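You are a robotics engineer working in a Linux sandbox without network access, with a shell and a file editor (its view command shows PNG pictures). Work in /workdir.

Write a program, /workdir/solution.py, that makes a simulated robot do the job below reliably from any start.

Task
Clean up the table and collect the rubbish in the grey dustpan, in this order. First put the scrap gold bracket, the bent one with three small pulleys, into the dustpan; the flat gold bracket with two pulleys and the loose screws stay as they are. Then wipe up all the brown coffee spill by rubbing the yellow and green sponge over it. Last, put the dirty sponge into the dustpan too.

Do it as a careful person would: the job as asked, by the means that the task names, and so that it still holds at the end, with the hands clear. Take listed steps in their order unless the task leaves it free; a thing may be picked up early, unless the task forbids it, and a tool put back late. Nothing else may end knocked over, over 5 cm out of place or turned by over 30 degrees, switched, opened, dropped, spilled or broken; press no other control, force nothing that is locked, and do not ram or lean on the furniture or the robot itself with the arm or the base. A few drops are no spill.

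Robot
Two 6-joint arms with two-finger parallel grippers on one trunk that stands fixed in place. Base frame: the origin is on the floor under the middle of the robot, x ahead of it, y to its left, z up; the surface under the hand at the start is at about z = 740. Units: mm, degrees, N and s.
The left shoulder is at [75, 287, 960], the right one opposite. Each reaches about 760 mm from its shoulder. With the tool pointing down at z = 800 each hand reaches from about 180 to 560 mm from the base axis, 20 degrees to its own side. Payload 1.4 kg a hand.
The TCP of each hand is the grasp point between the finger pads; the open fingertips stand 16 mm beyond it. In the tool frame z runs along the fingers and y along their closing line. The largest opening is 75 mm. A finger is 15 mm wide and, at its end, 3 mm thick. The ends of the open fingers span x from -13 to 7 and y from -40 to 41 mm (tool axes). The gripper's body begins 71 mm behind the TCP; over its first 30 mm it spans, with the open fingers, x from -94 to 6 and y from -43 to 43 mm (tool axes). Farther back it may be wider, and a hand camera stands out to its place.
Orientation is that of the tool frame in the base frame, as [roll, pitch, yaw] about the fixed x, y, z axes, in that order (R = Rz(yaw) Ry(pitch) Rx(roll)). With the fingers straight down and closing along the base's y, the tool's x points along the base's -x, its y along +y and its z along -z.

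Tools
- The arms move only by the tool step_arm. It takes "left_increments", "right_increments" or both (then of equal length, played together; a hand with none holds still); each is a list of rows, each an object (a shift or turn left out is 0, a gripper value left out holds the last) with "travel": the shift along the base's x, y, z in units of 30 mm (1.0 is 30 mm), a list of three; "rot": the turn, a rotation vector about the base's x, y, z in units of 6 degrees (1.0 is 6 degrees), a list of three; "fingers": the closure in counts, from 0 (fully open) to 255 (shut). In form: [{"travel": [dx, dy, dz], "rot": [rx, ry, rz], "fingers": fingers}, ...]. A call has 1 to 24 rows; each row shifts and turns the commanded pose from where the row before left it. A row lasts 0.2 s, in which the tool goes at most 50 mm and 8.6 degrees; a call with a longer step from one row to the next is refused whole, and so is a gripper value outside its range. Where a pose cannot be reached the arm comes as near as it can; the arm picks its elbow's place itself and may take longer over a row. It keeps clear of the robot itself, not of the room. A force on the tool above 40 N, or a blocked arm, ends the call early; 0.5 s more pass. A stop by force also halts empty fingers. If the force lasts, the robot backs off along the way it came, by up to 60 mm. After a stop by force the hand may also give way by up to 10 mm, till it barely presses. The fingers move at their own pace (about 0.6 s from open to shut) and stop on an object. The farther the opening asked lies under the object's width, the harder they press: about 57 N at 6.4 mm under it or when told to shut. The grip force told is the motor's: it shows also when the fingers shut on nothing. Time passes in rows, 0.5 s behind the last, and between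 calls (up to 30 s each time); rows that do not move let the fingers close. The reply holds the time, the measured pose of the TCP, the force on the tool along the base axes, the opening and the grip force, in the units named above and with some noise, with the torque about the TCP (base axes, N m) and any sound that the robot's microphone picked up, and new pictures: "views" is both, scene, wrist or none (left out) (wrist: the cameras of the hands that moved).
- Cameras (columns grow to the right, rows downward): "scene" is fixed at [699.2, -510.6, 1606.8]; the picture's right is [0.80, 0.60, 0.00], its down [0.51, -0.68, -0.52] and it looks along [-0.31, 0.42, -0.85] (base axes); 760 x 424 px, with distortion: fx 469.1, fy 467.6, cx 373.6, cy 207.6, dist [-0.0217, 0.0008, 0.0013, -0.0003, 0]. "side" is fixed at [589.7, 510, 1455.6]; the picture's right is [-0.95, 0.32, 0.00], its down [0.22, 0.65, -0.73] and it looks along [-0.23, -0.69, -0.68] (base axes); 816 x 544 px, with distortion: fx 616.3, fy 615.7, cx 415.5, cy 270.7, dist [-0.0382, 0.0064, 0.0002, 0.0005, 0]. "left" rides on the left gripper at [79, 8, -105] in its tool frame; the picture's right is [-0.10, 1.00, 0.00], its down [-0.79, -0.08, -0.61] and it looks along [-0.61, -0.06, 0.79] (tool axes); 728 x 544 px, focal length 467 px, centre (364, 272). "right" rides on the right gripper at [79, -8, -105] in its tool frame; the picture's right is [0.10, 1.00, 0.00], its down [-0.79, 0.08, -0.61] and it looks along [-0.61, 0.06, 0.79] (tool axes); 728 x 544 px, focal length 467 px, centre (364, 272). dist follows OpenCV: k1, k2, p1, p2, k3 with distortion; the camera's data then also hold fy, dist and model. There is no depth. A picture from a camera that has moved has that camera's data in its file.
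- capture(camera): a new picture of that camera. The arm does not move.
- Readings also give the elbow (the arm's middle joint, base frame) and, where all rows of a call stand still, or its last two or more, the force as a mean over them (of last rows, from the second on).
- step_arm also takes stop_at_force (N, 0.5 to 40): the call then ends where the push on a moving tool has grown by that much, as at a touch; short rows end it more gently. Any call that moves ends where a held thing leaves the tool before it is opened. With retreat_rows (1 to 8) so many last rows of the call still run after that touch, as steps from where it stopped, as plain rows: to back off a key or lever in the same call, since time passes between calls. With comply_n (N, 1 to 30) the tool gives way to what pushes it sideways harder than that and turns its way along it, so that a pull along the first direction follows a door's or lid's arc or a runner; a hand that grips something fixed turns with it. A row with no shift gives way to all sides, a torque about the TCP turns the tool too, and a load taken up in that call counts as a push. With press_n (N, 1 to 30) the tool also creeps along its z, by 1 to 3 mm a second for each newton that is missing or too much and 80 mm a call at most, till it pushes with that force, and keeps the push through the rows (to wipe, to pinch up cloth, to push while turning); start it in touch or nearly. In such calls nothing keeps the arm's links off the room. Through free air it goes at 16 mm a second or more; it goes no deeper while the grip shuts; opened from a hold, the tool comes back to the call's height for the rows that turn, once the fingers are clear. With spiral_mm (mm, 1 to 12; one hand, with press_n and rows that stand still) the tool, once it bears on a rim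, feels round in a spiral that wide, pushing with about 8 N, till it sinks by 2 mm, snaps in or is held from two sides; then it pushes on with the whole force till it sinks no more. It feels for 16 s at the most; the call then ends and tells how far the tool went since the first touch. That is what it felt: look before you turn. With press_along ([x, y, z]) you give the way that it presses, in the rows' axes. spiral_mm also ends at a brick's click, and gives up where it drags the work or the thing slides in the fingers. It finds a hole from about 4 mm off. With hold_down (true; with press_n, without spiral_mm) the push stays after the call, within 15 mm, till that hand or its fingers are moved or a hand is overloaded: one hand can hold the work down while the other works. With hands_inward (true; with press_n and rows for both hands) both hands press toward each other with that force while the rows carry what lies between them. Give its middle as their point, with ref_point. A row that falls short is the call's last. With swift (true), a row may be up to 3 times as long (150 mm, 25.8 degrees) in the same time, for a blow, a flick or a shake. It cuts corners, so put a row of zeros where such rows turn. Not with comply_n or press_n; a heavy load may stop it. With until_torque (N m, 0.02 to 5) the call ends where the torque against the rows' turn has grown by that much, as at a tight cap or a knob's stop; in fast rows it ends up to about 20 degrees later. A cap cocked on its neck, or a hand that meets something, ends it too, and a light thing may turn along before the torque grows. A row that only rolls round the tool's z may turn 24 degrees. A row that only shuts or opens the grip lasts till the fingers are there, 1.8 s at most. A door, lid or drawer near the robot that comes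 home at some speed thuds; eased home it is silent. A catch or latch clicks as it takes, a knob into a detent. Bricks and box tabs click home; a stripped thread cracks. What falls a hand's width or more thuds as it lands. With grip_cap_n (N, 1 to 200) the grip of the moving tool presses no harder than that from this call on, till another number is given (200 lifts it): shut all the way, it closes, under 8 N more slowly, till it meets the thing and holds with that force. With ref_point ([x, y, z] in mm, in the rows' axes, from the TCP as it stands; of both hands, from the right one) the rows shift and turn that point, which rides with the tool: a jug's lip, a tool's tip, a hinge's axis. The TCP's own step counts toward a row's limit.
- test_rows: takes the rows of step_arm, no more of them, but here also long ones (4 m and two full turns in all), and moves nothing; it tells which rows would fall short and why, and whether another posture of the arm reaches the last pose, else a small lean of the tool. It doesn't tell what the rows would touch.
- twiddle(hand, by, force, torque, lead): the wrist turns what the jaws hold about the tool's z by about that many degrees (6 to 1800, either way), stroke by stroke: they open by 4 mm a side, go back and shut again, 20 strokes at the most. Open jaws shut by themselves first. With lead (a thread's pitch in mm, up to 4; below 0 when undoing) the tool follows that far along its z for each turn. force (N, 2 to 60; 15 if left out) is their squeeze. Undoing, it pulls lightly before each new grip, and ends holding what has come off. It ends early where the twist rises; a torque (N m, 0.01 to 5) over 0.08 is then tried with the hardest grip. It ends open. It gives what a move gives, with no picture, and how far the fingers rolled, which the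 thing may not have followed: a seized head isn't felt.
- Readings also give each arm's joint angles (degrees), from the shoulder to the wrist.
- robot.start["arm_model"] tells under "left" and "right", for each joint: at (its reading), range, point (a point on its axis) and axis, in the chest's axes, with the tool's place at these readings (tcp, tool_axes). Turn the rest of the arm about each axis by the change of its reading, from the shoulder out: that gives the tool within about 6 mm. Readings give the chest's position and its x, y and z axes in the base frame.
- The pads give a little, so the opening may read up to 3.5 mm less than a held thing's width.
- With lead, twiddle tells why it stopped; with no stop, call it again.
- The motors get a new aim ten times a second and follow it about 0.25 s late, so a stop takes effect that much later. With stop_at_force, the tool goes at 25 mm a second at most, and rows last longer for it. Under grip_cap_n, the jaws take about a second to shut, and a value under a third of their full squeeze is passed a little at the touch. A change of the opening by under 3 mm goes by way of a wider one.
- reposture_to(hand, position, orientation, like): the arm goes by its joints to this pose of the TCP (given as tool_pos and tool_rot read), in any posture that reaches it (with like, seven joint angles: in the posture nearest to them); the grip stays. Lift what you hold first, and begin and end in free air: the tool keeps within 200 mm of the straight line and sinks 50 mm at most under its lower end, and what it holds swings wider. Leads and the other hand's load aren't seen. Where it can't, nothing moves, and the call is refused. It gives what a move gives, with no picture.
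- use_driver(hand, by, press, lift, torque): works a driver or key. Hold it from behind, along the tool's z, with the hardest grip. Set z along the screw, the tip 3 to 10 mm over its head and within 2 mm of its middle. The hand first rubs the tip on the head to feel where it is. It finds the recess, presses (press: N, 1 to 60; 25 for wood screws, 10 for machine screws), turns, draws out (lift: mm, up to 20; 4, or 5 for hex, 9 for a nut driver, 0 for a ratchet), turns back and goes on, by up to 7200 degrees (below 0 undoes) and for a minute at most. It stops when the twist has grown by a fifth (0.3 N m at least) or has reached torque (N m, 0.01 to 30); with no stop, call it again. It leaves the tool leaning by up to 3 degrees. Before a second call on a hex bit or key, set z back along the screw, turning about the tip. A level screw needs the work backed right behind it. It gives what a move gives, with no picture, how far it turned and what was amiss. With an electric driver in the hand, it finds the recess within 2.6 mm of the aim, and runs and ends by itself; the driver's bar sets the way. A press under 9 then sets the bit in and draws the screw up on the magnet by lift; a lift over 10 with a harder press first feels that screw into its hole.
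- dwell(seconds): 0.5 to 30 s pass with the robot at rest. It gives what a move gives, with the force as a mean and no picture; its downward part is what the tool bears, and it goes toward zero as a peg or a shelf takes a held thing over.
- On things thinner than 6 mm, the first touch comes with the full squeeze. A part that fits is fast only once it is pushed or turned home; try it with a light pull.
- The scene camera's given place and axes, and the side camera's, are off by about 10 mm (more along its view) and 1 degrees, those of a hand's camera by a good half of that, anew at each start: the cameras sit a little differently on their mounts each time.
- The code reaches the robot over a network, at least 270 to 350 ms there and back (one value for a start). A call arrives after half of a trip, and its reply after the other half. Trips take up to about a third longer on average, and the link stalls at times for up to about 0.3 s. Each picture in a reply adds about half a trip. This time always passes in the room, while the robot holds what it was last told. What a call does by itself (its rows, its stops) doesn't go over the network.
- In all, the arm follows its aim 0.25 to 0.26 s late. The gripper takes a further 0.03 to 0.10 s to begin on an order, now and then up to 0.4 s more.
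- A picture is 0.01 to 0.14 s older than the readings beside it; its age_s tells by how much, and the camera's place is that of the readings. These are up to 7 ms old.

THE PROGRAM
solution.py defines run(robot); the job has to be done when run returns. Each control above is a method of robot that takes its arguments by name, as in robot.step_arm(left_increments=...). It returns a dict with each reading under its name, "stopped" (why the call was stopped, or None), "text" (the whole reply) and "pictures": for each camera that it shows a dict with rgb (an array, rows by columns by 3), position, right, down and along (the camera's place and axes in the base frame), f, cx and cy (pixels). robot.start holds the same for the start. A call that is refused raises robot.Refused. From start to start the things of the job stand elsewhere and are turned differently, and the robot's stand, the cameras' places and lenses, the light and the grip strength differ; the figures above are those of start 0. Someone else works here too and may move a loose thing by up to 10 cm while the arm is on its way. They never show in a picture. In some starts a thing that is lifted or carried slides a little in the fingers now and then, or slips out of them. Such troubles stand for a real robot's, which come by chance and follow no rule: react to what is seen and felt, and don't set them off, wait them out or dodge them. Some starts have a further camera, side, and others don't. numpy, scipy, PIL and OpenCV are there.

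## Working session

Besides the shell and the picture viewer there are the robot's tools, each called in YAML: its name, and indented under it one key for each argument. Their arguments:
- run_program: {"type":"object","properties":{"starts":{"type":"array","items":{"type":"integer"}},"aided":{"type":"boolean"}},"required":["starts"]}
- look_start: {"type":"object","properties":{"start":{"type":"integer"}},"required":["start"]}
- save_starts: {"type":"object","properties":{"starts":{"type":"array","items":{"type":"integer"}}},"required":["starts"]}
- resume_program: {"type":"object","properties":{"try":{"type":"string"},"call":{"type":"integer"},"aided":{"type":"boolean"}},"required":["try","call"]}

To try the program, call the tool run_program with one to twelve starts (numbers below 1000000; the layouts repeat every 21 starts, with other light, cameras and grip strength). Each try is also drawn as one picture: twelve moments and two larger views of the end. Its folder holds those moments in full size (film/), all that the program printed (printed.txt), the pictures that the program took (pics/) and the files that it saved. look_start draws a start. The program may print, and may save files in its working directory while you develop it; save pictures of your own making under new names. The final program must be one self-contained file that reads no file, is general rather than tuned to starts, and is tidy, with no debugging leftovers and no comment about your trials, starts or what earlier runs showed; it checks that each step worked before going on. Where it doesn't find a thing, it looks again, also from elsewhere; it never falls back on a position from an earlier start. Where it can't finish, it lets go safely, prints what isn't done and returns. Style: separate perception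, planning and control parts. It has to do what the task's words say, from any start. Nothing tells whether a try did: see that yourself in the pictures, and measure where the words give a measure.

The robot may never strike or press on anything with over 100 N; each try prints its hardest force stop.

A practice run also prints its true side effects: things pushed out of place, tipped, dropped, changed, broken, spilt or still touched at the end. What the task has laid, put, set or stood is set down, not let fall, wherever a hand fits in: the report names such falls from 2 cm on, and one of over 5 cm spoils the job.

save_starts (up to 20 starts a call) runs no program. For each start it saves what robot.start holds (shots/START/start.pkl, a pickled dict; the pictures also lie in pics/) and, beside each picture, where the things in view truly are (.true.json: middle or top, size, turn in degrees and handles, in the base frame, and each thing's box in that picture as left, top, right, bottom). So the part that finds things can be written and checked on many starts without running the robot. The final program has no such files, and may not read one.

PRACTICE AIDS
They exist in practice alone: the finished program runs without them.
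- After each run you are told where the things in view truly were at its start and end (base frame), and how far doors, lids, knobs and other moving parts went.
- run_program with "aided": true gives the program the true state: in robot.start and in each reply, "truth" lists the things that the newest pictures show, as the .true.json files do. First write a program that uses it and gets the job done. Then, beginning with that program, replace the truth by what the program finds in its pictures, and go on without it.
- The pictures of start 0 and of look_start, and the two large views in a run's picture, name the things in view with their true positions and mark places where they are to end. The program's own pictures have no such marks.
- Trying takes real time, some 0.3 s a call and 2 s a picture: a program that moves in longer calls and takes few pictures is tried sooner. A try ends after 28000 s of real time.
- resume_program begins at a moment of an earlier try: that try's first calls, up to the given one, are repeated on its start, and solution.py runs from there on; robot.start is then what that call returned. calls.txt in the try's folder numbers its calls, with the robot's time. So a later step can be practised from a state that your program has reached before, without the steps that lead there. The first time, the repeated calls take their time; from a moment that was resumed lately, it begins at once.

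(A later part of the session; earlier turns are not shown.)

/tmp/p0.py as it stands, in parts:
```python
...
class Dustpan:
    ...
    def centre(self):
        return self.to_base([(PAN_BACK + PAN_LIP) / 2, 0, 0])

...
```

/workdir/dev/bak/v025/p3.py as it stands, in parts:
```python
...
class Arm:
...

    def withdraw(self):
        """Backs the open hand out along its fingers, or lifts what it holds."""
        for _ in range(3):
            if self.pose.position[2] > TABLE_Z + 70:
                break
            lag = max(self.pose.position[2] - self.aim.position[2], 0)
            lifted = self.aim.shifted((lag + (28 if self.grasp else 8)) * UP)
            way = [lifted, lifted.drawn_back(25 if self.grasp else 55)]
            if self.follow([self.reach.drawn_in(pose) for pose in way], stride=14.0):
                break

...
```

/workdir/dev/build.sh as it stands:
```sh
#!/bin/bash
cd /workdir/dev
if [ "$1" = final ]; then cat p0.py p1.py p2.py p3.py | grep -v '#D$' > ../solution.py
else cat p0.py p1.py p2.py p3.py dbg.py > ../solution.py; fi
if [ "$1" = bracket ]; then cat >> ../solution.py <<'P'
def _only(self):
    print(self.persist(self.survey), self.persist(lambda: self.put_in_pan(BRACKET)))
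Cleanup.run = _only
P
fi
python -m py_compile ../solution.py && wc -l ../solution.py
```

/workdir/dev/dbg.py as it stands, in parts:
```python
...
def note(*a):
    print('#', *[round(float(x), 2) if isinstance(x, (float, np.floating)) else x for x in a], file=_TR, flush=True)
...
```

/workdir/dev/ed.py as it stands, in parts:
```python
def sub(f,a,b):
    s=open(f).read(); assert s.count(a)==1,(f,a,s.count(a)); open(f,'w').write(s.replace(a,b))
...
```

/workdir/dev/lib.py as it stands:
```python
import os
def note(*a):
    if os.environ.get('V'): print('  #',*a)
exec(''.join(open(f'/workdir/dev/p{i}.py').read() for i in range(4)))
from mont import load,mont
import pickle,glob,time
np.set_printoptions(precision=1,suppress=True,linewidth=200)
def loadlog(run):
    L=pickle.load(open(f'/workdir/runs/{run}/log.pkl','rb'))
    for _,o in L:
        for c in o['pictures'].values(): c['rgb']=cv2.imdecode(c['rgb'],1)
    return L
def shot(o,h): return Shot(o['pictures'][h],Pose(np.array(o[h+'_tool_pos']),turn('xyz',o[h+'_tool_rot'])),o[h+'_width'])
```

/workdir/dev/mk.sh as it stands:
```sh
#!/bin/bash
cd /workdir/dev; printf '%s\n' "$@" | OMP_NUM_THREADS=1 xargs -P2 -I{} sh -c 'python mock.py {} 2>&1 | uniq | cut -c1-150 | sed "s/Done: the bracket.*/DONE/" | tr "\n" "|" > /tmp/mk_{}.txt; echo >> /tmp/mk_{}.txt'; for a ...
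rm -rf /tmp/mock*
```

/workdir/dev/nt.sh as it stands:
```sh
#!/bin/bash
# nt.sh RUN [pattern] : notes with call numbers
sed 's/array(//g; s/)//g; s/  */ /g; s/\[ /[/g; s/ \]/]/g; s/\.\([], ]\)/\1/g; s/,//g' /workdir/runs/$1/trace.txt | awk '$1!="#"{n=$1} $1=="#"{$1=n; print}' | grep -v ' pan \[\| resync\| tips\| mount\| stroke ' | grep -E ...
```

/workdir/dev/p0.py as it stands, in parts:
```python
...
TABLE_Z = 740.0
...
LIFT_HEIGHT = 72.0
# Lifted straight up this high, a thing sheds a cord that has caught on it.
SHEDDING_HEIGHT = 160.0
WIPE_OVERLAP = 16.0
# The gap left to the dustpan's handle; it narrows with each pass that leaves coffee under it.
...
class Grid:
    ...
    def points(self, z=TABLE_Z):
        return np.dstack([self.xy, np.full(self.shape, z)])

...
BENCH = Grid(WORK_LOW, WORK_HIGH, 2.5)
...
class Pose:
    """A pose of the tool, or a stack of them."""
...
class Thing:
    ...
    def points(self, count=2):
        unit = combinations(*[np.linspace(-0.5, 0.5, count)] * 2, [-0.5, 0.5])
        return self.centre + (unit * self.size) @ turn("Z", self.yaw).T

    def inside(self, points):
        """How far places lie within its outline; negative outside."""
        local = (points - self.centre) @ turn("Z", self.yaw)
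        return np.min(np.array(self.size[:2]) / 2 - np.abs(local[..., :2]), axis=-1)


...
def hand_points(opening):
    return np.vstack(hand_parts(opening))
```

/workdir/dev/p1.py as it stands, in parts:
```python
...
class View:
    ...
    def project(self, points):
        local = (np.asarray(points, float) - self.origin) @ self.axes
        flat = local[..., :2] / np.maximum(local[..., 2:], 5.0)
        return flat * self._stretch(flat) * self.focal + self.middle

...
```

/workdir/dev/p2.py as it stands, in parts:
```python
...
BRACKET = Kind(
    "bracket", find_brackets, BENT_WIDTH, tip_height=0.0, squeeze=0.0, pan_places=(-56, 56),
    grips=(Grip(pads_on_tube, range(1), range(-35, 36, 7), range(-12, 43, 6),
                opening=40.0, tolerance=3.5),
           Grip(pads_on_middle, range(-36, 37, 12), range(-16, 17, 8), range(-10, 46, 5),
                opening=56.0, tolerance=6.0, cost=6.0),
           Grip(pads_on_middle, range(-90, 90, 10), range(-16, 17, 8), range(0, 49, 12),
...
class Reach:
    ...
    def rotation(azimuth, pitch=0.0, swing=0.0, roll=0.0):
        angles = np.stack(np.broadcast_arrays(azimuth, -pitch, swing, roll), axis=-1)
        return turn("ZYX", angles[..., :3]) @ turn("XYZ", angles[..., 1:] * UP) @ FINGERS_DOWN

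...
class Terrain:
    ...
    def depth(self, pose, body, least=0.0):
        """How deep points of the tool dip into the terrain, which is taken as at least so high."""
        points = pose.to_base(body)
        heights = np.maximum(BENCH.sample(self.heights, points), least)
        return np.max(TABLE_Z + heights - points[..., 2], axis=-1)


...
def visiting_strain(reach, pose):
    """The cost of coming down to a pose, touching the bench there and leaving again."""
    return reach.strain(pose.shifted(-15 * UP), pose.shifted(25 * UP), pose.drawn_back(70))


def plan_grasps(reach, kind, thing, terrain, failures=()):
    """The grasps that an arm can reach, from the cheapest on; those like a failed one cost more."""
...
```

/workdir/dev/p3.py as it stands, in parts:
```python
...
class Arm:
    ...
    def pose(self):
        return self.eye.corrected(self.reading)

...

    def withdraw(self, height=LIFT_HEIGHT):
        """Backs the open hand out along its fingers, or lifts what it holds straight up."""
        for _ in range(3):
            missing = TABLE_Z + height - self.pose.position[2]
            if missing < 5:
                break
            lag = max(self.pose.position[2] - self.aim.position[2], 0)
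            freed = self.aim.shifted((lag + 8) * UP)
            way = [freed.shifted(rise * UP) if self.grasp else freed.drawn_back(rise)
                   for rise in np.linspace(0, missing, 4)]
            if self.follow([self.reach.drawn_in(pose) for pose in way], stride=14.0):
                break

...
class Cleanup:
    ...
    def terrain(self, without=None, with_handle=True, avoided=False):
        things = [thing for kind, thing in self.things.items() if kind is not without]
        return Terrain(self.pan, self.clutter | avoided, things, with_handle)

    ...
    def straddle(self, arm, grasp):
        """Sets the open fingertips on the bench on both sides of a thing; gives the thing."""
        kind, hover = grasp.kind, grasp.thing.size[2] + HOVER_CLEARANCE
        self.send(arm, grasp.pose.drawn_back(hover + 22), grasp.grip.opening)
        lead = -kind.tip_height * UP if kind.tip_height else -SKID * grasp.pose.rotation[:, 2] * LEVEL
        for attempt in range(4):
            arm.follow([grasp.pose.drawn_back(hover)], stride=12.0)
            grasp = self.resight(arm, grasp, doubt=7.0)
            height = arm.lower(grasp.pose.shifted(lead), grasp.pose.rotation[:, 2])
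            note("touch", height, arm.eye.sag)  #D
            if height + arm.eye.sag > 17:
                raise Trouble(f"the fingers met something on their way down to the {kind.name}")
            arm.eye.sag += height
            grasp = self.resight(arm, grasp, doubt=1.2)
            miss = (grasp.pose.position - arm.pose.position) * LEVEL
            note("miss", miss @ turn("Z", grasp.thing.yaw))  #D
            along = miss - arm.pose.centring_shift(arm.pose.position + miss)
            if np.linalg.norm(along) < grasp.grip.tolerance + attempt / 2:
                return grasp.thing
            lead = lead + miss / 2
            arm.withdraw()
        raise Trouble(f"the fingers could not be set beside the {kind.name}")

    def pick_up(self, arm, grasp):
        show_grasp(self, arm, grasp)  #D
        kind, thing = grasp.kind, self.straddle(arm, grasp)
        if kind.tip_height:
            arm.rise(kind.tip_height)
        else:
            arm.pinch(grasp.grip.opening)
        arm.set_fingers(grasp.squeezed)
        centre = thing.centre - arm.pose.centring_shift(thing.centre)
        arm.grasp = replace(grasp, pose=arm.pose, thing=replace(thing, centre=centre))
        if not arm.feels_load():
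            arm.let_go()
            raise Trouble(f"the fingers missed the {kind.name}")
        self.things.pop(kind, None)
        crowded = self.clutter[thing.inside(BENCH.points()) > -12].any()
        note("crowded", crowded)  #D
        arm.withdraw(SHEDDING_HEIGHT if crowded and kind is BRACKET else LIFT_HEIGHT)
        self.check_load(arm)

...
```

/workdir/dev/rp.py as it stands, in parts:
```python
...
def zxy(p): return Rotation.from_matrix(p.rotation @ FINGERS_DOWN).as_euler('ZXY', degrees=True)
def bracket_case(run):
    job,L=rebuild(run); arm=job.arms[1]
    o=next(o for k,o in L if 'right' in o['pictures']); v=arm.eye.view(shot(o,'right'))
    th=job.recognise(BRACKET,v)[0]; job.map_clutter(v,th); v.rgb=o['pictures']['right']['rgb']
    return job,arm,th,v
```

View /workdir/dev/pics/a.png

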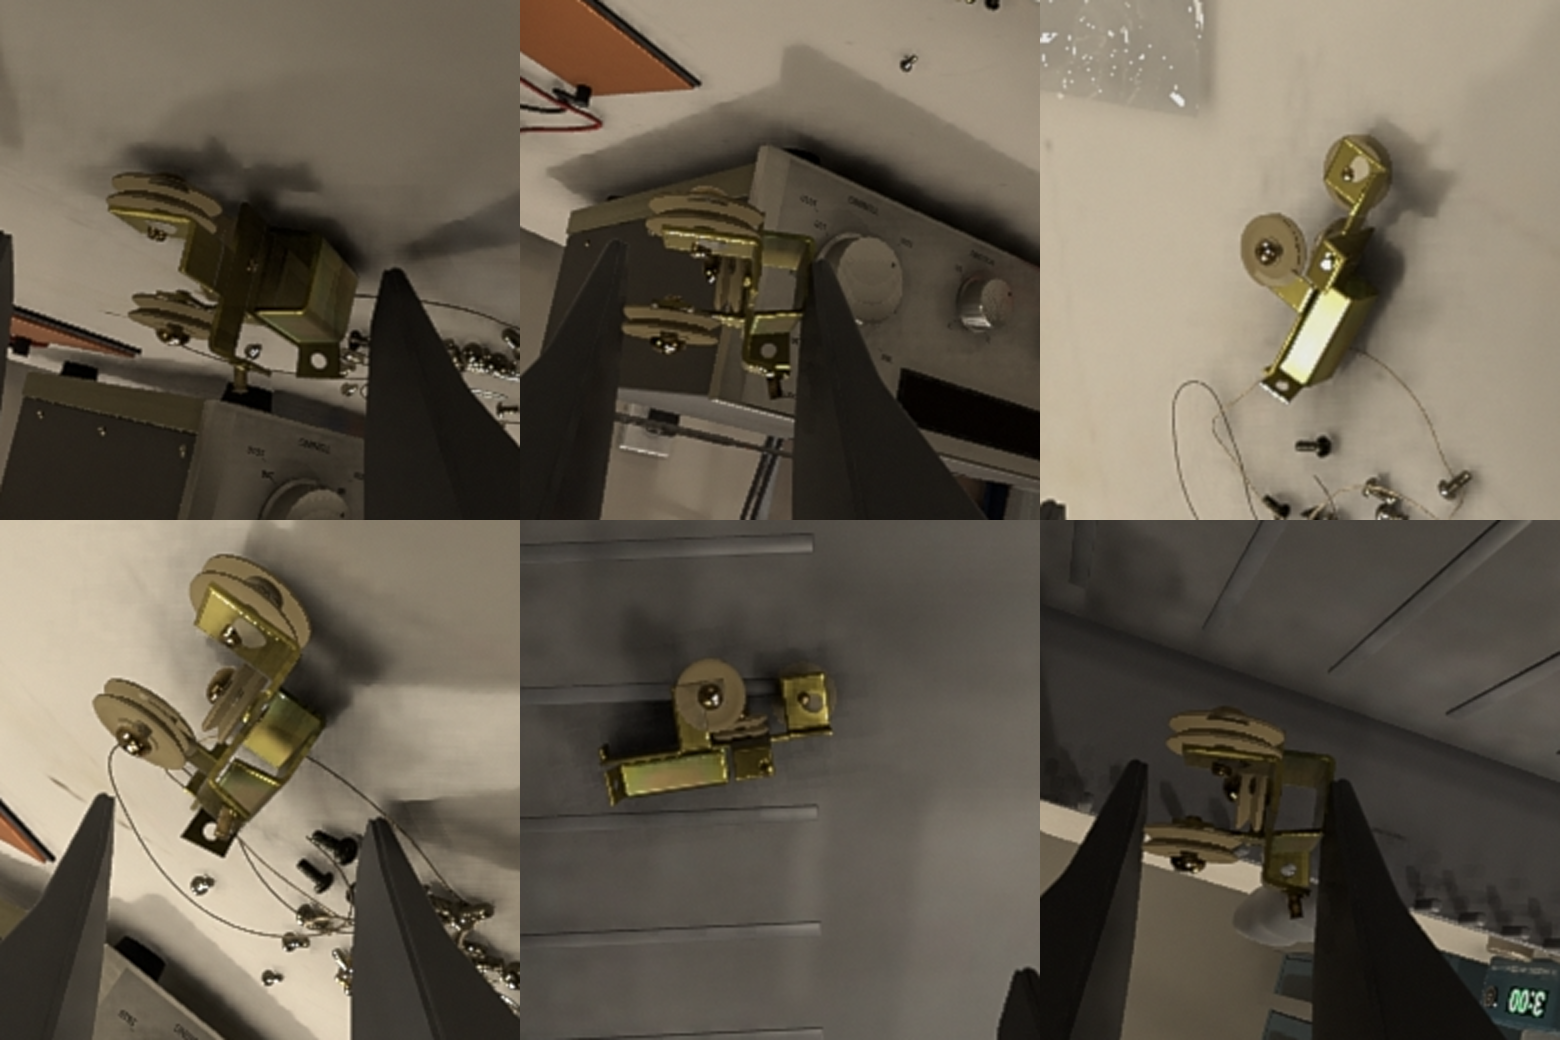

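```bash
cd /workdir/dev; cat g1.py rp.py; for r in $(ls ../runs | grep -E '^0(2[1-59]|32)'); do s=${r#*start}; echo "$((s%21)) $r $(./nt.sh $r 'plan right bracket|held' 200 | awk '/plan/{ if(!p) printf "open %s cost %s |", $6,$8; p=1} /bracket held/{ if(!h) printf " w %s",$6; h=1}')"; done 2>/dev/null | sort -n | column -c 200
```

```text
from rp import *
import sys
for run in sys.argv[1:]:
    job,arm,th,v=bracket_case(run); T=job.terrain(without=BRACKET)
    print(run,th.centre,th.yaw,arm.eye.shift,arm.eye.tilt)
    gs=plan_grasps(arm.reach,BRACKET,th,T)
    for grip in BRACKET.grips[:2]:
        for g in [g for g in gs if g.grip==grip][:5]:
            P=Pose(g.pose.position[None],g.pose.rotation[None])
            print('  ',grip.opening,'cost %.1f'%g.cost,zxy(g.pose),'terr %.1f'%T.depth(g.pose,hand_points(grip.opening)),'strain %.1f'%visiting_strain(arm.reach,P)[0],'pads %.1f'%grip.place_pads(th,P,grip.opening)[1][0])
from lib import *
class R: pass
def rebuild(run):
    """state after the survey, from a log; returns job, remaining log"""
    import builtins
    L=loadlog(run); r=R(); r.start=L[0][1]; job=Cleanup(r)
    def fv(o,name):
        p=o['pictures'][name]; return View(p,job.camera_shifts[name]+p['position'],picture_axes(p))
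    fixed=[(i,n) for i,(k,o) in enumerate(L) if i for n in o['pictures'] if n in('side','scene')]
    job.pan=next(p for i,n in fixed for p in find_dustpans(fv(L[i][1],n)))
    job.spill=next(p for i,n in fixed for p in find_spills(fv(L[i][1],n)))
    last=0
    for arm in job.arms:
        idx=[i for i,(k,o) in enumerate(L) if i and arm.side in o['pictures']][:4]; last=max(last,idx[-1])
        sh=[shot(L[i][1],arm.side) for i in idx]; arm.eye.seat_camera(sh); arm.eye.level(sh,job.spill); a0=flat_area(job.spill.outline); job.spill=complete_spill(arm.eye.view(sh[-1]),job.spill); job.areas=getattr(job,'areas',[a0])+[flat_area(job.spill.outline)]; pass
    views=[]
    for i,n in [(i,n) for i,n in fixed if i>last][:len(job.camera_shifts)]:
        v=fv(L[i][1],n); c=follow_spill(v,job.spill)
        if c is not None: job.camera_shifts[n]+=job.spill.centre-c; v.origin+=job.spill.centre-c
        views.append(v)
    job.note_pan(views)
    return job,L[last+1:]
import lib
lib.check=lambda *a,**k:None
def zxy(p): return Rotation.from_matrix(p.rotation @ FINGERS_DOWN).as_euler('ZXY', degrees=True)
def bracket_case(run):
    job,L=rebuild(run); arm=job.arms[1]
    o=next(o for k,o in L if 'right' in o['pictures']); v=arm.eye.view(shot(o,'right'))
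    th=job.recognise(BRACKET,v)[0]; job.map_clutter(v,th); v.rgb=o['pictures']['right']['rgb']
    return job,arm,th,vbash: column: command not found
```

```bash
cd /workdir/dev; for r in $(ls ../runs | grep -E '^0(2[1-59]|32)'); do s=${r#*start}; echo "$((s%21)) ${r/_start/_} $(./nt.sh $r 'plan right bracket|held' 200 | awk '/plan/{ if(!p) printf "o%d c%d", $6,$8; p=1} /bracket held/{ if(!h) printf " w%d",$6; h=1}')"; done 2>/dev/null | sort -n | tr '\n' '|'; echo; python g1.py 032_start25 032_start46 032_start4 032_start29 032_start8 | awk 'NR%11==1||NR%11==2||NR%11==3||NR%11==7'
```

```text
0 025_63 o40 c26 w10|1 021_1 o40 c21 w8|1 025_64 o40 c20 w8|2 025_65 o56 c16 w27|3 025_66 o40 c25 w11|3 029_66 o40 c25 w11|4 021_25 o56 c40 w10|4 021_4 o56 c40 w8|4 025_67 o56 c41|4 029_67 o56 c40 w26|4 032_25 o56 c40 w27|4 032_4 o56 c40 w5|4 032_46 o56 c40 w5|4 032_67 o56 c40 w8|5 025_68 o40 c15 w10|6 029_69 o56 c12 w26|7 029_70 o40 c7 w10|8 021_29 o56 c50 w29|8 029_71 o56 c51 w29|8 032_29 o56 c44 w28|8 032_8 o40 c47|9 029_72 o56 c13 w27|10 022_52 o56 c21 w14|10 029_73 o56 c24 w0|11 022_53 o56 c10 w26|11 029_74 o56 c11 w27|12 022_54 o56 c23 w25|13 022_55 o40 c17 w10|14 022_56 o56 c20 w25|15 022_57 |15 023_57 o56 c11 w26|15 024_57 o56 c11 w26|16 023_58 o56 c15 w11|17 023_59 o56 c17|17 024_59 o56 c24 w26|17 025_59 o56 c21 w27|18 023_60 o56 c42 w29|19 023_61 o56 c17 w27|19 024_61 o56 c16 w26|20 023_62 o56 c27 w26|
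032_start25 [ 678.5 -169.4  753.5] 78.30858409406483 [-1.3  8.8  0. ] [-2.9 -0.5  0.7]
   40.0 cost 41.2 [ 78.3 -28.  -24. ] terr 15.2 strain 0.0 pads 11.7
   40.0 cost 44.3 [ 78.3 -28.  -18. ] terr 16.8 strain 3.8 pads 10.7
   56.0 cost 36.6 [ 54.3  -8.  -45. ] terr 5.3 strain 2.2 pads 3.9
032_start46 [ 674.5 -175.   753.5] 78.11791979288336 [-3.1  2.2  0. ] [-2.6 -0.3  0. ]
   40.0 cost 41.2 [ 78.1 -28.  -24. ] terr 15.2 strain 0.0 pads 11.7
   40.0 cost 43.0 [ 78.1 -28.  -18. ] terr 16.8 strain 2.6 pads 10.7
   56.0 cost 38.7 [ 54.1  -8.  -45. ] terr 8.7 strain 1.0 pads 3.9
032_start4 [ 664.2 -180.5  753.5] 76.80469896763093 [-13.6  -1.1   0. ] [-3.1 -0.3 -0.1]
   40.0 cost 43.2 [ 76.8 -28.  -24. ] terr 17.2 strain 0.0 pads 11.7
   40.0 cost 44.9 [ 76.8 -28.  -18. ] terr 18.0 strain 3.2 pads 10.7
   56.0 cost 38.2 [ 52.8  -8.  -45. ] terr 8.7 strain 0.5 pads 3.9
032_start29 [ 668.5 -110.3  753.5] -61.0484632573028 [-2.7 -0.   0. ] [ 0.3  1.1 -1.5]
   40.0 cost 46.2 [-61.  35.  -6.] terr 0.0 strain 13.3 pads 14.5
   40.0 cost 49.8 [-61.  35. -12.] terr 0.0 strain 4.2 pads 27.0
   56.0 cost 40.3 [-25.   8. -45.] terr 0.0 strain 8.3 pads 3.9Traceback (most recent call last):
  File "/workdir/dev/g1.py", line 4, in <module>
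    job,arm,th,v=bracket_case(run); T=job.terrain(without=BRACKET)
                 ~~~~~~~~~~~~^^^^^
  File "/workdir/dev/rp.py", line 27, in bracket_case
    job,L=rebuild(run); arm=job.arms[1]
          ~~~~~~~^^^^^
  File "/workdir/dev/rp.py", line 6, in rebuild
    L=loadlog(run); r=R(); r.start=L[0][1]; job=Cleanup(r)
  File "/workdir/dev/lib.py", line 9, in loadlog
    L=pickle.load(open(f'/workdir/runs/{run}/log.pkl','rb'))
                  ~~~~^^^^^^^^^^^^^^^^^^^^^^^^^^^^^^^^^^^^^
FileNotFoundError: [Errno 2] No such file or directory: '/workdir/runs/032_start8/log.pkl'
```

```bash
cd /workdir/dev; grep -n "def find_clutter" -A28 p1.py; cat > g11.py <<'E'
from rp import *
import sys
out=[]
for run in sys.argv[1:]:
    job,arm,th,v=bracket_case(run)
    im=v.rgb[...,::-1].copy()
    im=cv2.resize(im,None,fx=3,fy=3,interpolation=cv2.INTER_CUBIC)
    for p in v.project(BENCH.points()[job.clutter]): cv2.circle(im,tuple(int(3*x) for x in p[:2]),2,(0,0,255),-1)
    c=(3*v.project(th.centre[None])[0]).astype(int)
    im=cv2.copyMakeBorder(im,300,300,300,300,0)
    out.append(im[c[1]+100:c[1]+700,c[0]+50:c[0]+550])
cv2.imwrite('pics/a.png',np.hstack(out))
E
python g11.py 032_start25 032_start46 032_start29
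```

```text
366:def find_clutter(view, known_parts):
367-    """Where the bench shows anything but bare table and the known parts, and where it was seen."""
368-    size = view.pixel_size(view.to_plane(view.middle * [1.0, 0.6]))
369-    around = cv2.morphologyEx(view.light, cv2.MORPH_CLOSE, disc(np.clip(5 / size, 2, 12)))
370-    coloured = (np.abs(view.warm) > 0.16) & (view.light < 1.0)
371-    odd = (view.light < 0.7 * around) | (view.light < 0.3) | coloured | find_threads(view)
372-    seen = (view.visible > 0) & ~grown(view.silhouette(*known_parts), 3 / size)
373-    spread = max(1, round(BENCH.cell / size))
374-    share = cv2.blur(np.float32(odd & seen), (spread, spread))
375-    return view.top_down(share, BENCH, TABLE_Z + 3) > 0.15, view.top_down(view.visible, BENCH) > 0
376-
377-
378-def find_fingertips(views, expected):
379-    """The pixels of both open fingertips: the tops of what stays dark in all the views."""
380-    light = np.max([view.light for view in views], axis=0)
381-    tips = []
382-    for column, row in np.int32(expected):
383-        left, top = column - 70, row - 50
384-        dark = np.uint8(light[top:top + 150, left:left + 140] < 0.62)
385-        _, labels, stats, _ = cv2.connectedComponentsWithStats(dark)
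386-        if len(stats) < 2:
387-            return None
388-        rows, columns = np.nonzero(labels == 1 + np.argmax(stats[1:, cv2.CC_STAT_AREA]))
389-        if rows.min() == 0 or np.sum(rows == rows.min() + 12) > 30:
390-            return None
391-        tips.append((left + columns[rows < rows.min() + 4].mean(), top + rows.min() - 0.5))
392-    return np.array(tips)
393-
394-
```

View /workdir/dev/pics/a.png

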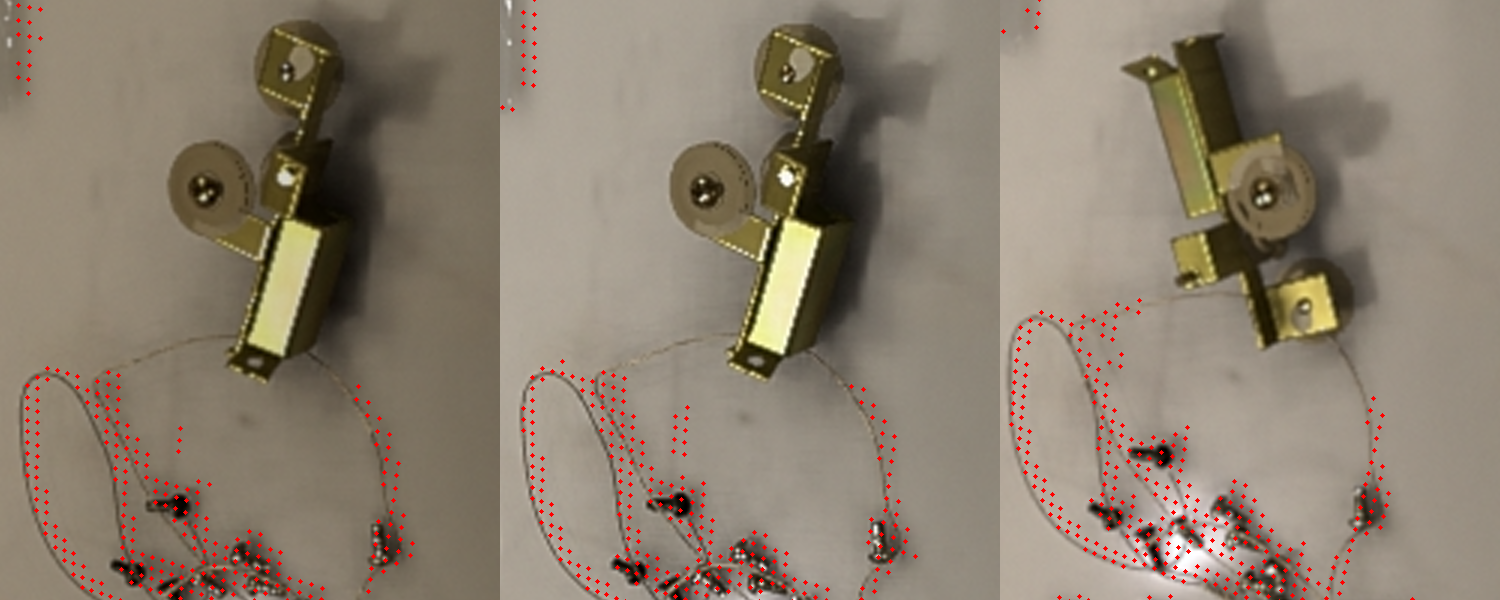

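```bash
cd /workdir/dev; mkdir -p bak/v032; cp p?.py dbg.py bak/v032/; python - <<'E'
from ed import *
sub('p3.py','''        crowded = self.clutter[thing.inside(BENCH.points()) > -12].any()
        note("crowded", crowded)  #D
        arm.withdraw(SHEDDING_HEIGHT if crowded and kind is BRACKET else LIFT_HEIGHT)
''','''        arm.withdraw()
''')
sub('p3.py','def withdraw(self, height=LIFT_HEIGHT):','def withdraw(self):')
sub('p3.py','missing = TABLE_Z + height - self.pose.position[2]','missing = TABLE_Z + LIFT_HEIGHT - self.pose.position[2]')
sub('p0.py','''# Lifted straight up this high, a thing sheds a cord that has caught on it.
SHEDDING_HEIGHT = 160.0
''','')
E
./build.sh bracket; sed -i 's/opening=56.0, tolerance=6.0, cost=6.0/opening=56.0, tolerance=6.0, cost=26.0/' ../solution.py; ./mk.sh 1
```

```text
1827 ../solution.py
== 1|None None|  calls 67 dirt 1083 {'B': ([ 42., -72.]), 'S': ([592.,  43.])} fall {'B': 5} panhits 0 unused set() 6s|
```

run_program:
  starts: [4,25,46,67]
  aided: true

```text
start 4: the program ran to its end; ended at 105 s after 64 calls; force stops 0; side effects: dust sponge was laid on the spill, not wiped over it; picture: runs/043_start4/film.png
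truly, at the start (base frame, mm): three pulley bracket middle [671.0, -167.0, 753.0], turned 95.0 degrees; dustpan middle [425.0, -386.0, 772.0], turned 91.0 degrees; sponge middle [406.0, 97.0, 756.0]; sorting tray middle [628.0, -385.0, 750.0], turned -90.0 degrees; dial cord pulley middle [620.0, 72.0, 749.0], turned to -0.0 degrees (shut 0.0, open 360.0); two pulley bracket middle [630.0, 60.0, 746.0], turned -90.0 degrees; snapped dial cord middle [647.0, -96.0, 751.0]; dial cord pulley middle [671.0, -189.0, 744.0], turned to 0.0 degrees (shut 0.0, open 360.0); dial cord pulley middle [680.0, -169.0, 756.0], turned to -0.0 degrees (shut 0.0, open 360.0)
truly, at the end (base frame, mm): three pulley bracket middle [493.0, -342.0, 757.0], turned 77.0 degrees; dustpan middle [425.0, -386.0, 772.0], turned 91.0 degrees; sponge middle [406.0, 97.0, 756.0]; dial cord pulley middle [500.0, -346.0, 760.0], turned to -0.5 degrees (shut 0.0, open 360.0); dial cord pulley middle [490.0, -347.0, 751.0], turned to 0.2 degrees (shut 0.0, open 360.0); dial cord pulley middle [486.0, -362.0, 748.0], turned to 0.5 degrees (shut 0.0, open 360.0); sorting tray middle [628.0, -385.0, 750.0], turned -90.0 degrees; 6 mm pan head screw middle [652.0, -110.0, 742.0], turned -22.0 degrees; snapped dial cord middle [648.0, -97.0, 750.0]; 5 mm pan head screw middle [636.0, -87.0, 742.0], turned -81.0 degrees; 6 mm pan head screw middle [639.0, -82.0, 742.0], turned -65.0 degrees; 5 mm pan head screw middle [644.0, -79.0, 742.0], turned 14.0 degrees; 5 mm pan head screw middle [660.0, -89.0, 742.0], turned 15.0 degrees; 6 mm pan head screw middle [672.0, -98.0, 742.0], turned 72.0 degrees; 6 mm pan head screw middle [668.0, -93.0, 742.0], turned 88.0 degrees; split washer middle [629.0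, -66.0, 740.0], turned -28.0 degrees
truly, parts that move: dial cord pulley turns from 0 (shut) to 360 (open) degrees: -0 at the start, -0 to -0 on the way, -0 at the end; dial cord pulley turns from 0 (shut) to 360 (open) degrees: 0 at the start, 0 to 0 on the way, 0 at the end; dial cord pulley turns from 0 (shut) to 360 (open) degrees: -0 at the start, -0 to -0 on the way, -0 at the end; dial cord pulley turns from 0 (shut) to 360 (open) degrees: -0 at the start, -0 to -0 on the way, -0 at the end; dial cord pulley turns from 0 (shut) to 360 (open) degrees: -0 at the start, -0 to -0 on the way, -0 at the end; parts scale tare button slides from 0 (shut) to 2 (open) mm: -0 at the start, -0 to -0 on the way, -0 at the end; dial cord pulley turns from 0 (shut) to 360 (open) degrees: -0 at the start, -0 to -0 on the way, -0 at the end; dial cord pulley turns from 0 (shut) to 360 (open) degrees: -0.3 at the start, -0.3 to -0.3 on the way, -0.3 at the end
None None

start 25: the program ran to its end; ended at 112 s after 65 calls; force stops 0; side effects: dust sponge was laid on the spill, not wiped over it; picture: runs/043_start25/film.png
truly, at the start (base frame, mm): three pulley bracket middle [671.0, -167.0, 753.0], turned 95.0 degrees; dustpan middle [425.0, -386.0, 772.0], turned 91.0 degrees; sponge middle [406.0, 97.0, 756.0]; 5 mm pan head screw middle [592.0, -11.0, 742.0], turned 93.0 degrees; 7 mm pan head screw middle [592.0, -23.0, 742.0], turned -39.0 degrees; 7 mm pan head screw middle [599.0, 3.0, 742.0], turned 179.0 degrees; 5 mm pan head screw middle [599.0, -10.0, 742.0], turned 68.0 degrees; 7 mm pan head screw middle [598.0, -22.0, 742.0], turned -36.0 degrees; 8 mm pan head screw middle [606.0, 3.0, 746.0], turned 52.0 degrees; 12.2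 mm crowned washer middle [607.0, 2.0, 743.0], turned -19.0 degrees; sorting tray middle [628.0, -385.0, 750.0], turned -90.0 degrees; snapped dial cord middle [647.0, -96.0, 751.0]; 5 mm pan head screw middle [620.0, -55.0, 742.0], turned 107.0 degrees; 5 mm pan head screw middle [603.0, -19.0, 742.0], turned 174.0 degrees; 7 mm pan head screw middle [604.0, -14.0, 742.0], turned 114.0 degrees; 5 mm pan head screw middle [604.0, -26.0, 742.0], turned 119.0 degrees
truly, at the end (base frame, mm): three pulley bracket middle [494.0, -339.0, 757.0], turned 91.0 degrees; dustpan middle [426.0, -386.0, 772.0], turned 90.0 degrees; sponge middle [406.0, 97.0, 756.0]; dial cord pulley middle [502.0, -342.0, 760.0], turned to -0.1 degrees (shut 0.0, open 360.0); dial cord pulley middle [493.0, -344.0, 751.0], turned to 0.3 degrees (shut 0.0, open 360.0); dial cord pulley middle [493.0, -360.0, 748.0], turned to 0.1 degrees (shut 0.0, open 360.0); sorting tray middle [628.0, -385.0, 750.0], turned -90.0 degrees; snapped dial cord middle [648.0, -97.0, 750.0]; 6 mm pan head screw middle [658.0, -110.0, 742.0], turned 1.0 degrees; 5 mm pan head screw middle [636.0, -87.0, 742.0], turned -81.0 degrees; 6 mm pan head screw middle [639.0, -82.0, 742.0], turned -65.0 degrees; 5 mm pan head screw middle [644.0, -79.0, 742.0], turned 14.0 degrees; 5 mm pan head screw middle [660.0, -89.0, 742.0], turned 15.0 degrees; 6 mm pan head screw middle [672.0, -98.0, 742.0], turned 72.0 degrees; 6 mm pan head screw middle [668.0, -93.0, 742.0], turned 88.0 degrees; split washer middle [629.0, -66.0, 740.0], turned -28.0 degrees
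truly, parts that move: dial cord pulley turns from 0 (shut) to 360 (open) degrees: -0 at the start, -0 to -0 on the way, -0 at the end; parts scale tare button slides from 0 (shut) to 2 (open) mm: -0 at the start, -0 to -0 on the way, -0 at the end; dial cord pulley turns from 0 (shut) to 360 (open) degrees: -0 at the start, -0 to -0 on the way, -0 at the end; dial cord pulley turns from 0 (shut) to 360 (open) degrees: 0 at the start, 0 to 0 on the way, 0 at the end; dial cord pulley turns from 0 (shut) to 360 (open) degrees: -0 at the start, -0 to -0 on the way, -0 at the end; dial cord pulley turns from 0 (shut) to 360 (open) degrees: -0.4 at the start, -0.4 to -0.4 on the way, -0.4 at the end; dial cord pulley turns from 0 (shut) to 360 (open) degrees: -0.1 at the start, -0.1 to -0.1 on the way, -0.1 at the end; dial cord pulley turns from 0 (shut) to 360 (open) degrees: 0.4 at the start, 0.4 to 0.4 on the way, 0.4 at the end
None None

start 46: the program ran to its end; ended at 110 s after 66 calls; force stops 0; side effects: dust sponge was laid on the spill, not wiped over it; picture: runs/043_start46/film.png
truly, at the start (base frame, mm): three pulley bracket middle [671.0, -167.0, 753.0], turned 95.0 degrees; dustpan middle [425.0, -386.0, 772.0], turned 91.0 degrees; sponge middle [406.0, 97.0, 756.0]; 5 mm pan head screw middle [592.0, -11.0, 742.0], turned 93.0 degrees; 7 mm pan head screw middle [592.0, -23.0, 742.0], turned -39.0 degrees; sorting tray middle [628.0, -385.0, 750.0], turned -90.0 degrees; 5 mm pan head screw middle [599.0, -10.0, 742.0], turned 68.0 degrees; 7 mm pan head screw middle [598.0, -22.0, 742.0], turned -36.0 degrees; 8 mm pan head screw middle [606.0, 3.0, 746.0], turned 52.0 degrees; snapped dial cord middle [647.0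, -96.0, 751.0]; 12.2 mm crowned washer middle [607.0, 2.0, 743.0], turned -19.0 degrees; 5 mm pan head screw middle [620.0, -55.0, 742.0], turned 107.0 degrees; 5 mm pan head screw middle [603.0, -19.0, 742.0], turned 174.0 degrees; 7 mm pan head screw middle [604.0, -14.0, 742.0], turned 114.0 degrees; 5 mm pan head screw middle [604.0, -26.0, 742.0], turned 119.0 degrees; split washer middle [629.0, -66.0, 740.0], turned -28.0 degrees
truly, at the end (base frame, mm): three pulley bracket middle [354.0, -354.0, 757.0], turned -55.0 degrees; dustpan middle [425.0, -386.0, 772.0], turned 91.0 degrees; sponge middle [406.0, 97.0, 756.0]; dial cord pulley middle [346.0, -356.0, 760.0], turned to 0.2 degrees (shut 0.0, open 360.0); dial cord pulley middle [352.0, -348.0, 751.0], turned to 0.1 degrees (shut 0.0, open 360.0); dial cord pulley middle [344.0, -335.0, 748.0], turned to -0.2 degrees (shut 0.0, open 360.0); sorting tray middle [628.0, -385.0, 750.0], turned -90.0 degrees; snapped dial cord middle [648.0, -102.0, 749.0]; 6 mm pan head screw middle [651.0, -110.0, 742.0], turned -92.0 degrees; 6 mm pan head screw middle [639.0, -82.0, 742.0], turned -65.0 degrees; cross screwdriver middle [605.0, 310.0, 755.0], turned -82.0 degrees; split washer middle [629.0, -66.0, 740.0], turned -28.0 degrees; 5 mm pan head screw middle [620.0, -55.0, 742.0], turned 107.0 degrees; 7 mm pan head screw middle [627.0, -55.0, 742.0], turned 147.0 degrees; 6 mm pan head screw middle [668.0, -93.0, 742.0], turned 88.0 degrees; 7 mm pan head screw middle [592.0, -23.0, 742.0], turned -39.0 degrees
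truly, parts that move: dial cord pulley turns from 0 (shut) to 360 (open) degrees: -0 at the start, -0 to -0 on the way, -0 at the end; dial cord pulley turns from 0 (shut) to 360 (open) degrees: -0 at the start, -0 to -0 on the way, -0 at the end; dial cord pulley turns from 0 (shut) to 360 (open) degrees: -0 at the start, -0 to -0 on the way, -0 at the end; parts scale tare button slides from 0 (shut) to 2 (open) mm: -0 at the start, -0 to -0 on the way, -0 at the end; dial cord pulley turns from 0 (shut) to 360 (open) degrees: 0 at the start, 0 to 0 on the way, 0 at the end; dial cord pulley turns from 0 (shut) to 360 (open) degrees: 0.2 at the start, 0.2 to 0.2 on the way, 0.2 at the end; dial cord pulley turns from 0 (shut) to 360 (open) degrees: 0.1 at the start, 0.1 to 0.1 on the way, 0.1 at the end; dial cord pulley turns from 0 (shut) to 360 (open) degrees: -0.2 at the start, -0.2 to -0.2 on the way, -0.2 at the end
None None

start 67: the program ran to its end; ended at 113 s after 65 calls; force stops 0; side effects: dust sponge was laid on the spill, not wiped over it; picture: runs/043_start67/film.png
truly, at the start (base frame, mm): three pulley bracket middle [671.0, -167.0, 753.0], turned 95.0 degrees; dustpan middle [425.0, -386.0, 772.0], turned 91.0 degrees; sponge middle [406.0, 97.0, 756.0]; dial cord pulley middle [620.0, 72.0, 749.0], turned to -0.0 degrees (shut 0.0, open 360.0); two pulley bracket middle [630.0, 60.0, 746.0], turned -90.0 degrees; dial pointer carriage middle [638.0, 29.0, 747.0], turned -86.0 degrees; snapped dial cord middle [647.0, -96.0, 751.0]; dial cord pulley middle [649.0, 51.0, 749.0], turned to -0.0 degrees (shut 0.0, open 360.0)
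truly, at the end (base frame, mm): three pulley bracket middle [352.0, -352.0, 757.0], turned -52.0 degrees; dustpan middle [425.0, -386.0, 772.0], turned 91.0 degrees; sponge middle [406.0, 97.0, 756.0]; dial cord pulley middle [343.0, -355.0, 760.0], turned to 0.4 degrees (shut 0.0, open 360.0); dial cord pulley middle [349.0, -347.0, 751.0], turned to 0.1 degrees (shut 0.0, open 360.0); dial cord pulley middle [340.0, -334.0, 748.0], turned to -0.7 degrees (shut 0.0, open 360.0); sorting tray middle [628.0, -385.0, 750.0], turned -90.0 degrees; 6 mm pan head screw middle [646.0, -109.0, 742.0], turned -158.0 degrees; parts scale tare button middle [414.0, 595.0, 759.0], slid to -0.0 (shut 0.0, open 2.0); snapped dial cord middle [647.0, -96.0, 751.0]; 5 mm pan head screw middle [636.0, -87.0, 742.0], turned -81.0 degrees; 6 mm pan head screw middle [639.0, -82.0, 742.0], turned -65.0 degrees; 5 mm pan head screw middle [644.0, -79.0, 742.0], turned 14.0 degrees; split washer middle [629.0, -66.0, 740.0], turned -28.0 degrees; 5 mm pan head screw middle [660.0, -89.0, 742.0], turned 15.0 degrees; 5 mm pan head screw middle [658.0, -81.0, 742.0], turned -19.0 degrees
truly, parts that move: dial cord pulley turns from 0 (shut) to 360 (open) degrees: -0 at the start, -0 to -0 on the way, -0 at the end; dial cord pulley turns from 0 (shut) to 360 (open) degrees: -0 at the start, -0 to -0 on the way, -0 at the end; dial cord pulley turns from 0 (shut) to 360 (open) degrees: -0 at the start, -0 to -0 on the way, -0 at the end; dial cord pulley turns from 0 (shut) to 360 (open) degrees: 0 at the start, 0 to 0 on the way, 0 at the end; dial cord pulley turns from 0 (shut) to 360 (open) degrees: -0 at the start, -0 to -0 on the way, -0 at the end; parts scale tare button slides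 from 0 (shut) to 2 (open) mm: -0 at the start, -0 to -0 on the way, -0 at the end; dial cord pulley turns from 0 (shut) to 360 (open) degrees: -0 at the start, -0 to -0 on the way, -0 at the end; dial cord pulley turns from 0 (shut) to 360 (open) degrees: 0.5 at the start, 0.5 to 0.5 on the way, 0.5 at the end
None None
```

```bash
cd /workdir/dev; cat > g12.py <<'E'
from rp import *
import sys
for run in sys.argv[1:]:
    try: job,arm,th,v=bracket_case(run)
    except Exception as e: print(run,'x',repr(e)[:40]); continue
    T=job.terrain(without=BRACKET)
    gs=plan_grasps(arm.reach,BRACKET,th,T); s=f"{int(run.split('start')[1])%21} {run} {th.centre[:2]} {th.yaw:.0f}"
    for grip in BRACKET.grips[:2]:
        for g in [g for g in gs if g.grip==grip][:1]:
            P=Pose(g.pose.position[None],g.pose.rotation[None])
            s+=' | %d c %.0f %s t%.0f s%.0f p%.0f'%(grip.opening,g.cost,np.rint(zxy(g.pose)).astype(int),T.depth(g.pose,hand_points(grip.opening)),visiting_strain(arm.reach,P)[0],grip.place_pads(th,P,grip.opening)[1][0])
    print(s)
E
python g12.py 025_start65 029_start69 029_start71 029_start72 022_start52 029_start73 029_start74 022_start54 022_start56 024_start57 023_start58 025_start59 023_start60 024_start61 023_start62
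```

```text
2 025_start65 [552.8 -19.1] 196 | 40 c 25 [ 16   0 -24] t0 s1 p22 | 56 c 13 [ 16   0 -35] t0 s0 p0
6 029_start69 [ 615.1 -181.1] 43 | 40 c 30 [ 43  -7 -24] t14 s1 p11 | 56 c 9 [ 43   0 -25] t0 s0 p0
8 029_start71 [ 679.5 -127.1] -63 | 40 c 53 [-63  35  -6] t0 s20 p14 | 56 c 46 [-27  16 -45] t0 s0 p15
9 029_start72 [ 593.3 -123.9] 231 | 40 c 24 [ 51   0 -24] t0 s0 p22 | 56 c 9 [ 51   0 -25] t0 s0 p0
10 022_start52 [ 648.1 -204.5] 137 | 40 c 31 [-43  21 -12] t0 s4 p21 | 56 c 21 [-31   0 -45] t0 s0 p0
10 029_start73 [ 646.  -209.3] 137 | 40 c 30 [-43  21 -12] t0 s3 p21 | 56 c 21 [-31   0 -45] t0 s0 p0
11 029_start74 [546.5 -79.8] 186 | 40 c 19 [  6   7 -12] t0 s0 p18 | 56 c 8 [  6   0 -20] t0 s0 p0
12 022_start54 [600.3 -77.7] -98 | 40 c 25 [-98  14  12] t0 s10 p9 | 56 c 21 [ 58   0 -40] t0 s0 p0
14 022_start56 [ 617.6 -188.2] -97 | 40 c 20 [-97  14  -6] t9 s0 p8 | 56 c 16 [ 83  -8 -30] t0 s0 p4
15 024_start57 [ 551.5 -134.9] 220 | 40 c 20 [ 40   0 -18] t0 s0 p19 | 56 c 8 [ 40   0 -20] t0 s0 p0
16 023_start58 [ 631.3 -143.2] 17 | 40 c 25 [ 17 -14 -30] t0 s2 p15 | 56 c 10 [ 17   0 -25] t0 s1 p0
17 025_start59 [ 624.9 -187.6] -8 | 40 c 38 [ -8 -14 -36] t0 s6 p22 | 56 c 15 [ -8  -8 -30] t0 s0 p4
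18 023_start60 [ 685.3 -173.8] -52 | 40 c 103 [-52  35 -18] t0 s24 p59 | 56 c 35 [-16   8 -45] t0 s3 p4
19 024_start61 [ 601.5 -192.7] 61 | 40 c 14 [ 61 -14 -18] t0 s0 p10 | 56 c 11 [ 61   0 -30] t0 s0 p0
20 023_start62 [ 656.8 -196.9] 11 | 40 c 55 [ 11 -28 -42] t13 s0 p20 | 56 c 23 [-13   0 -40] t2 s0 p0
```

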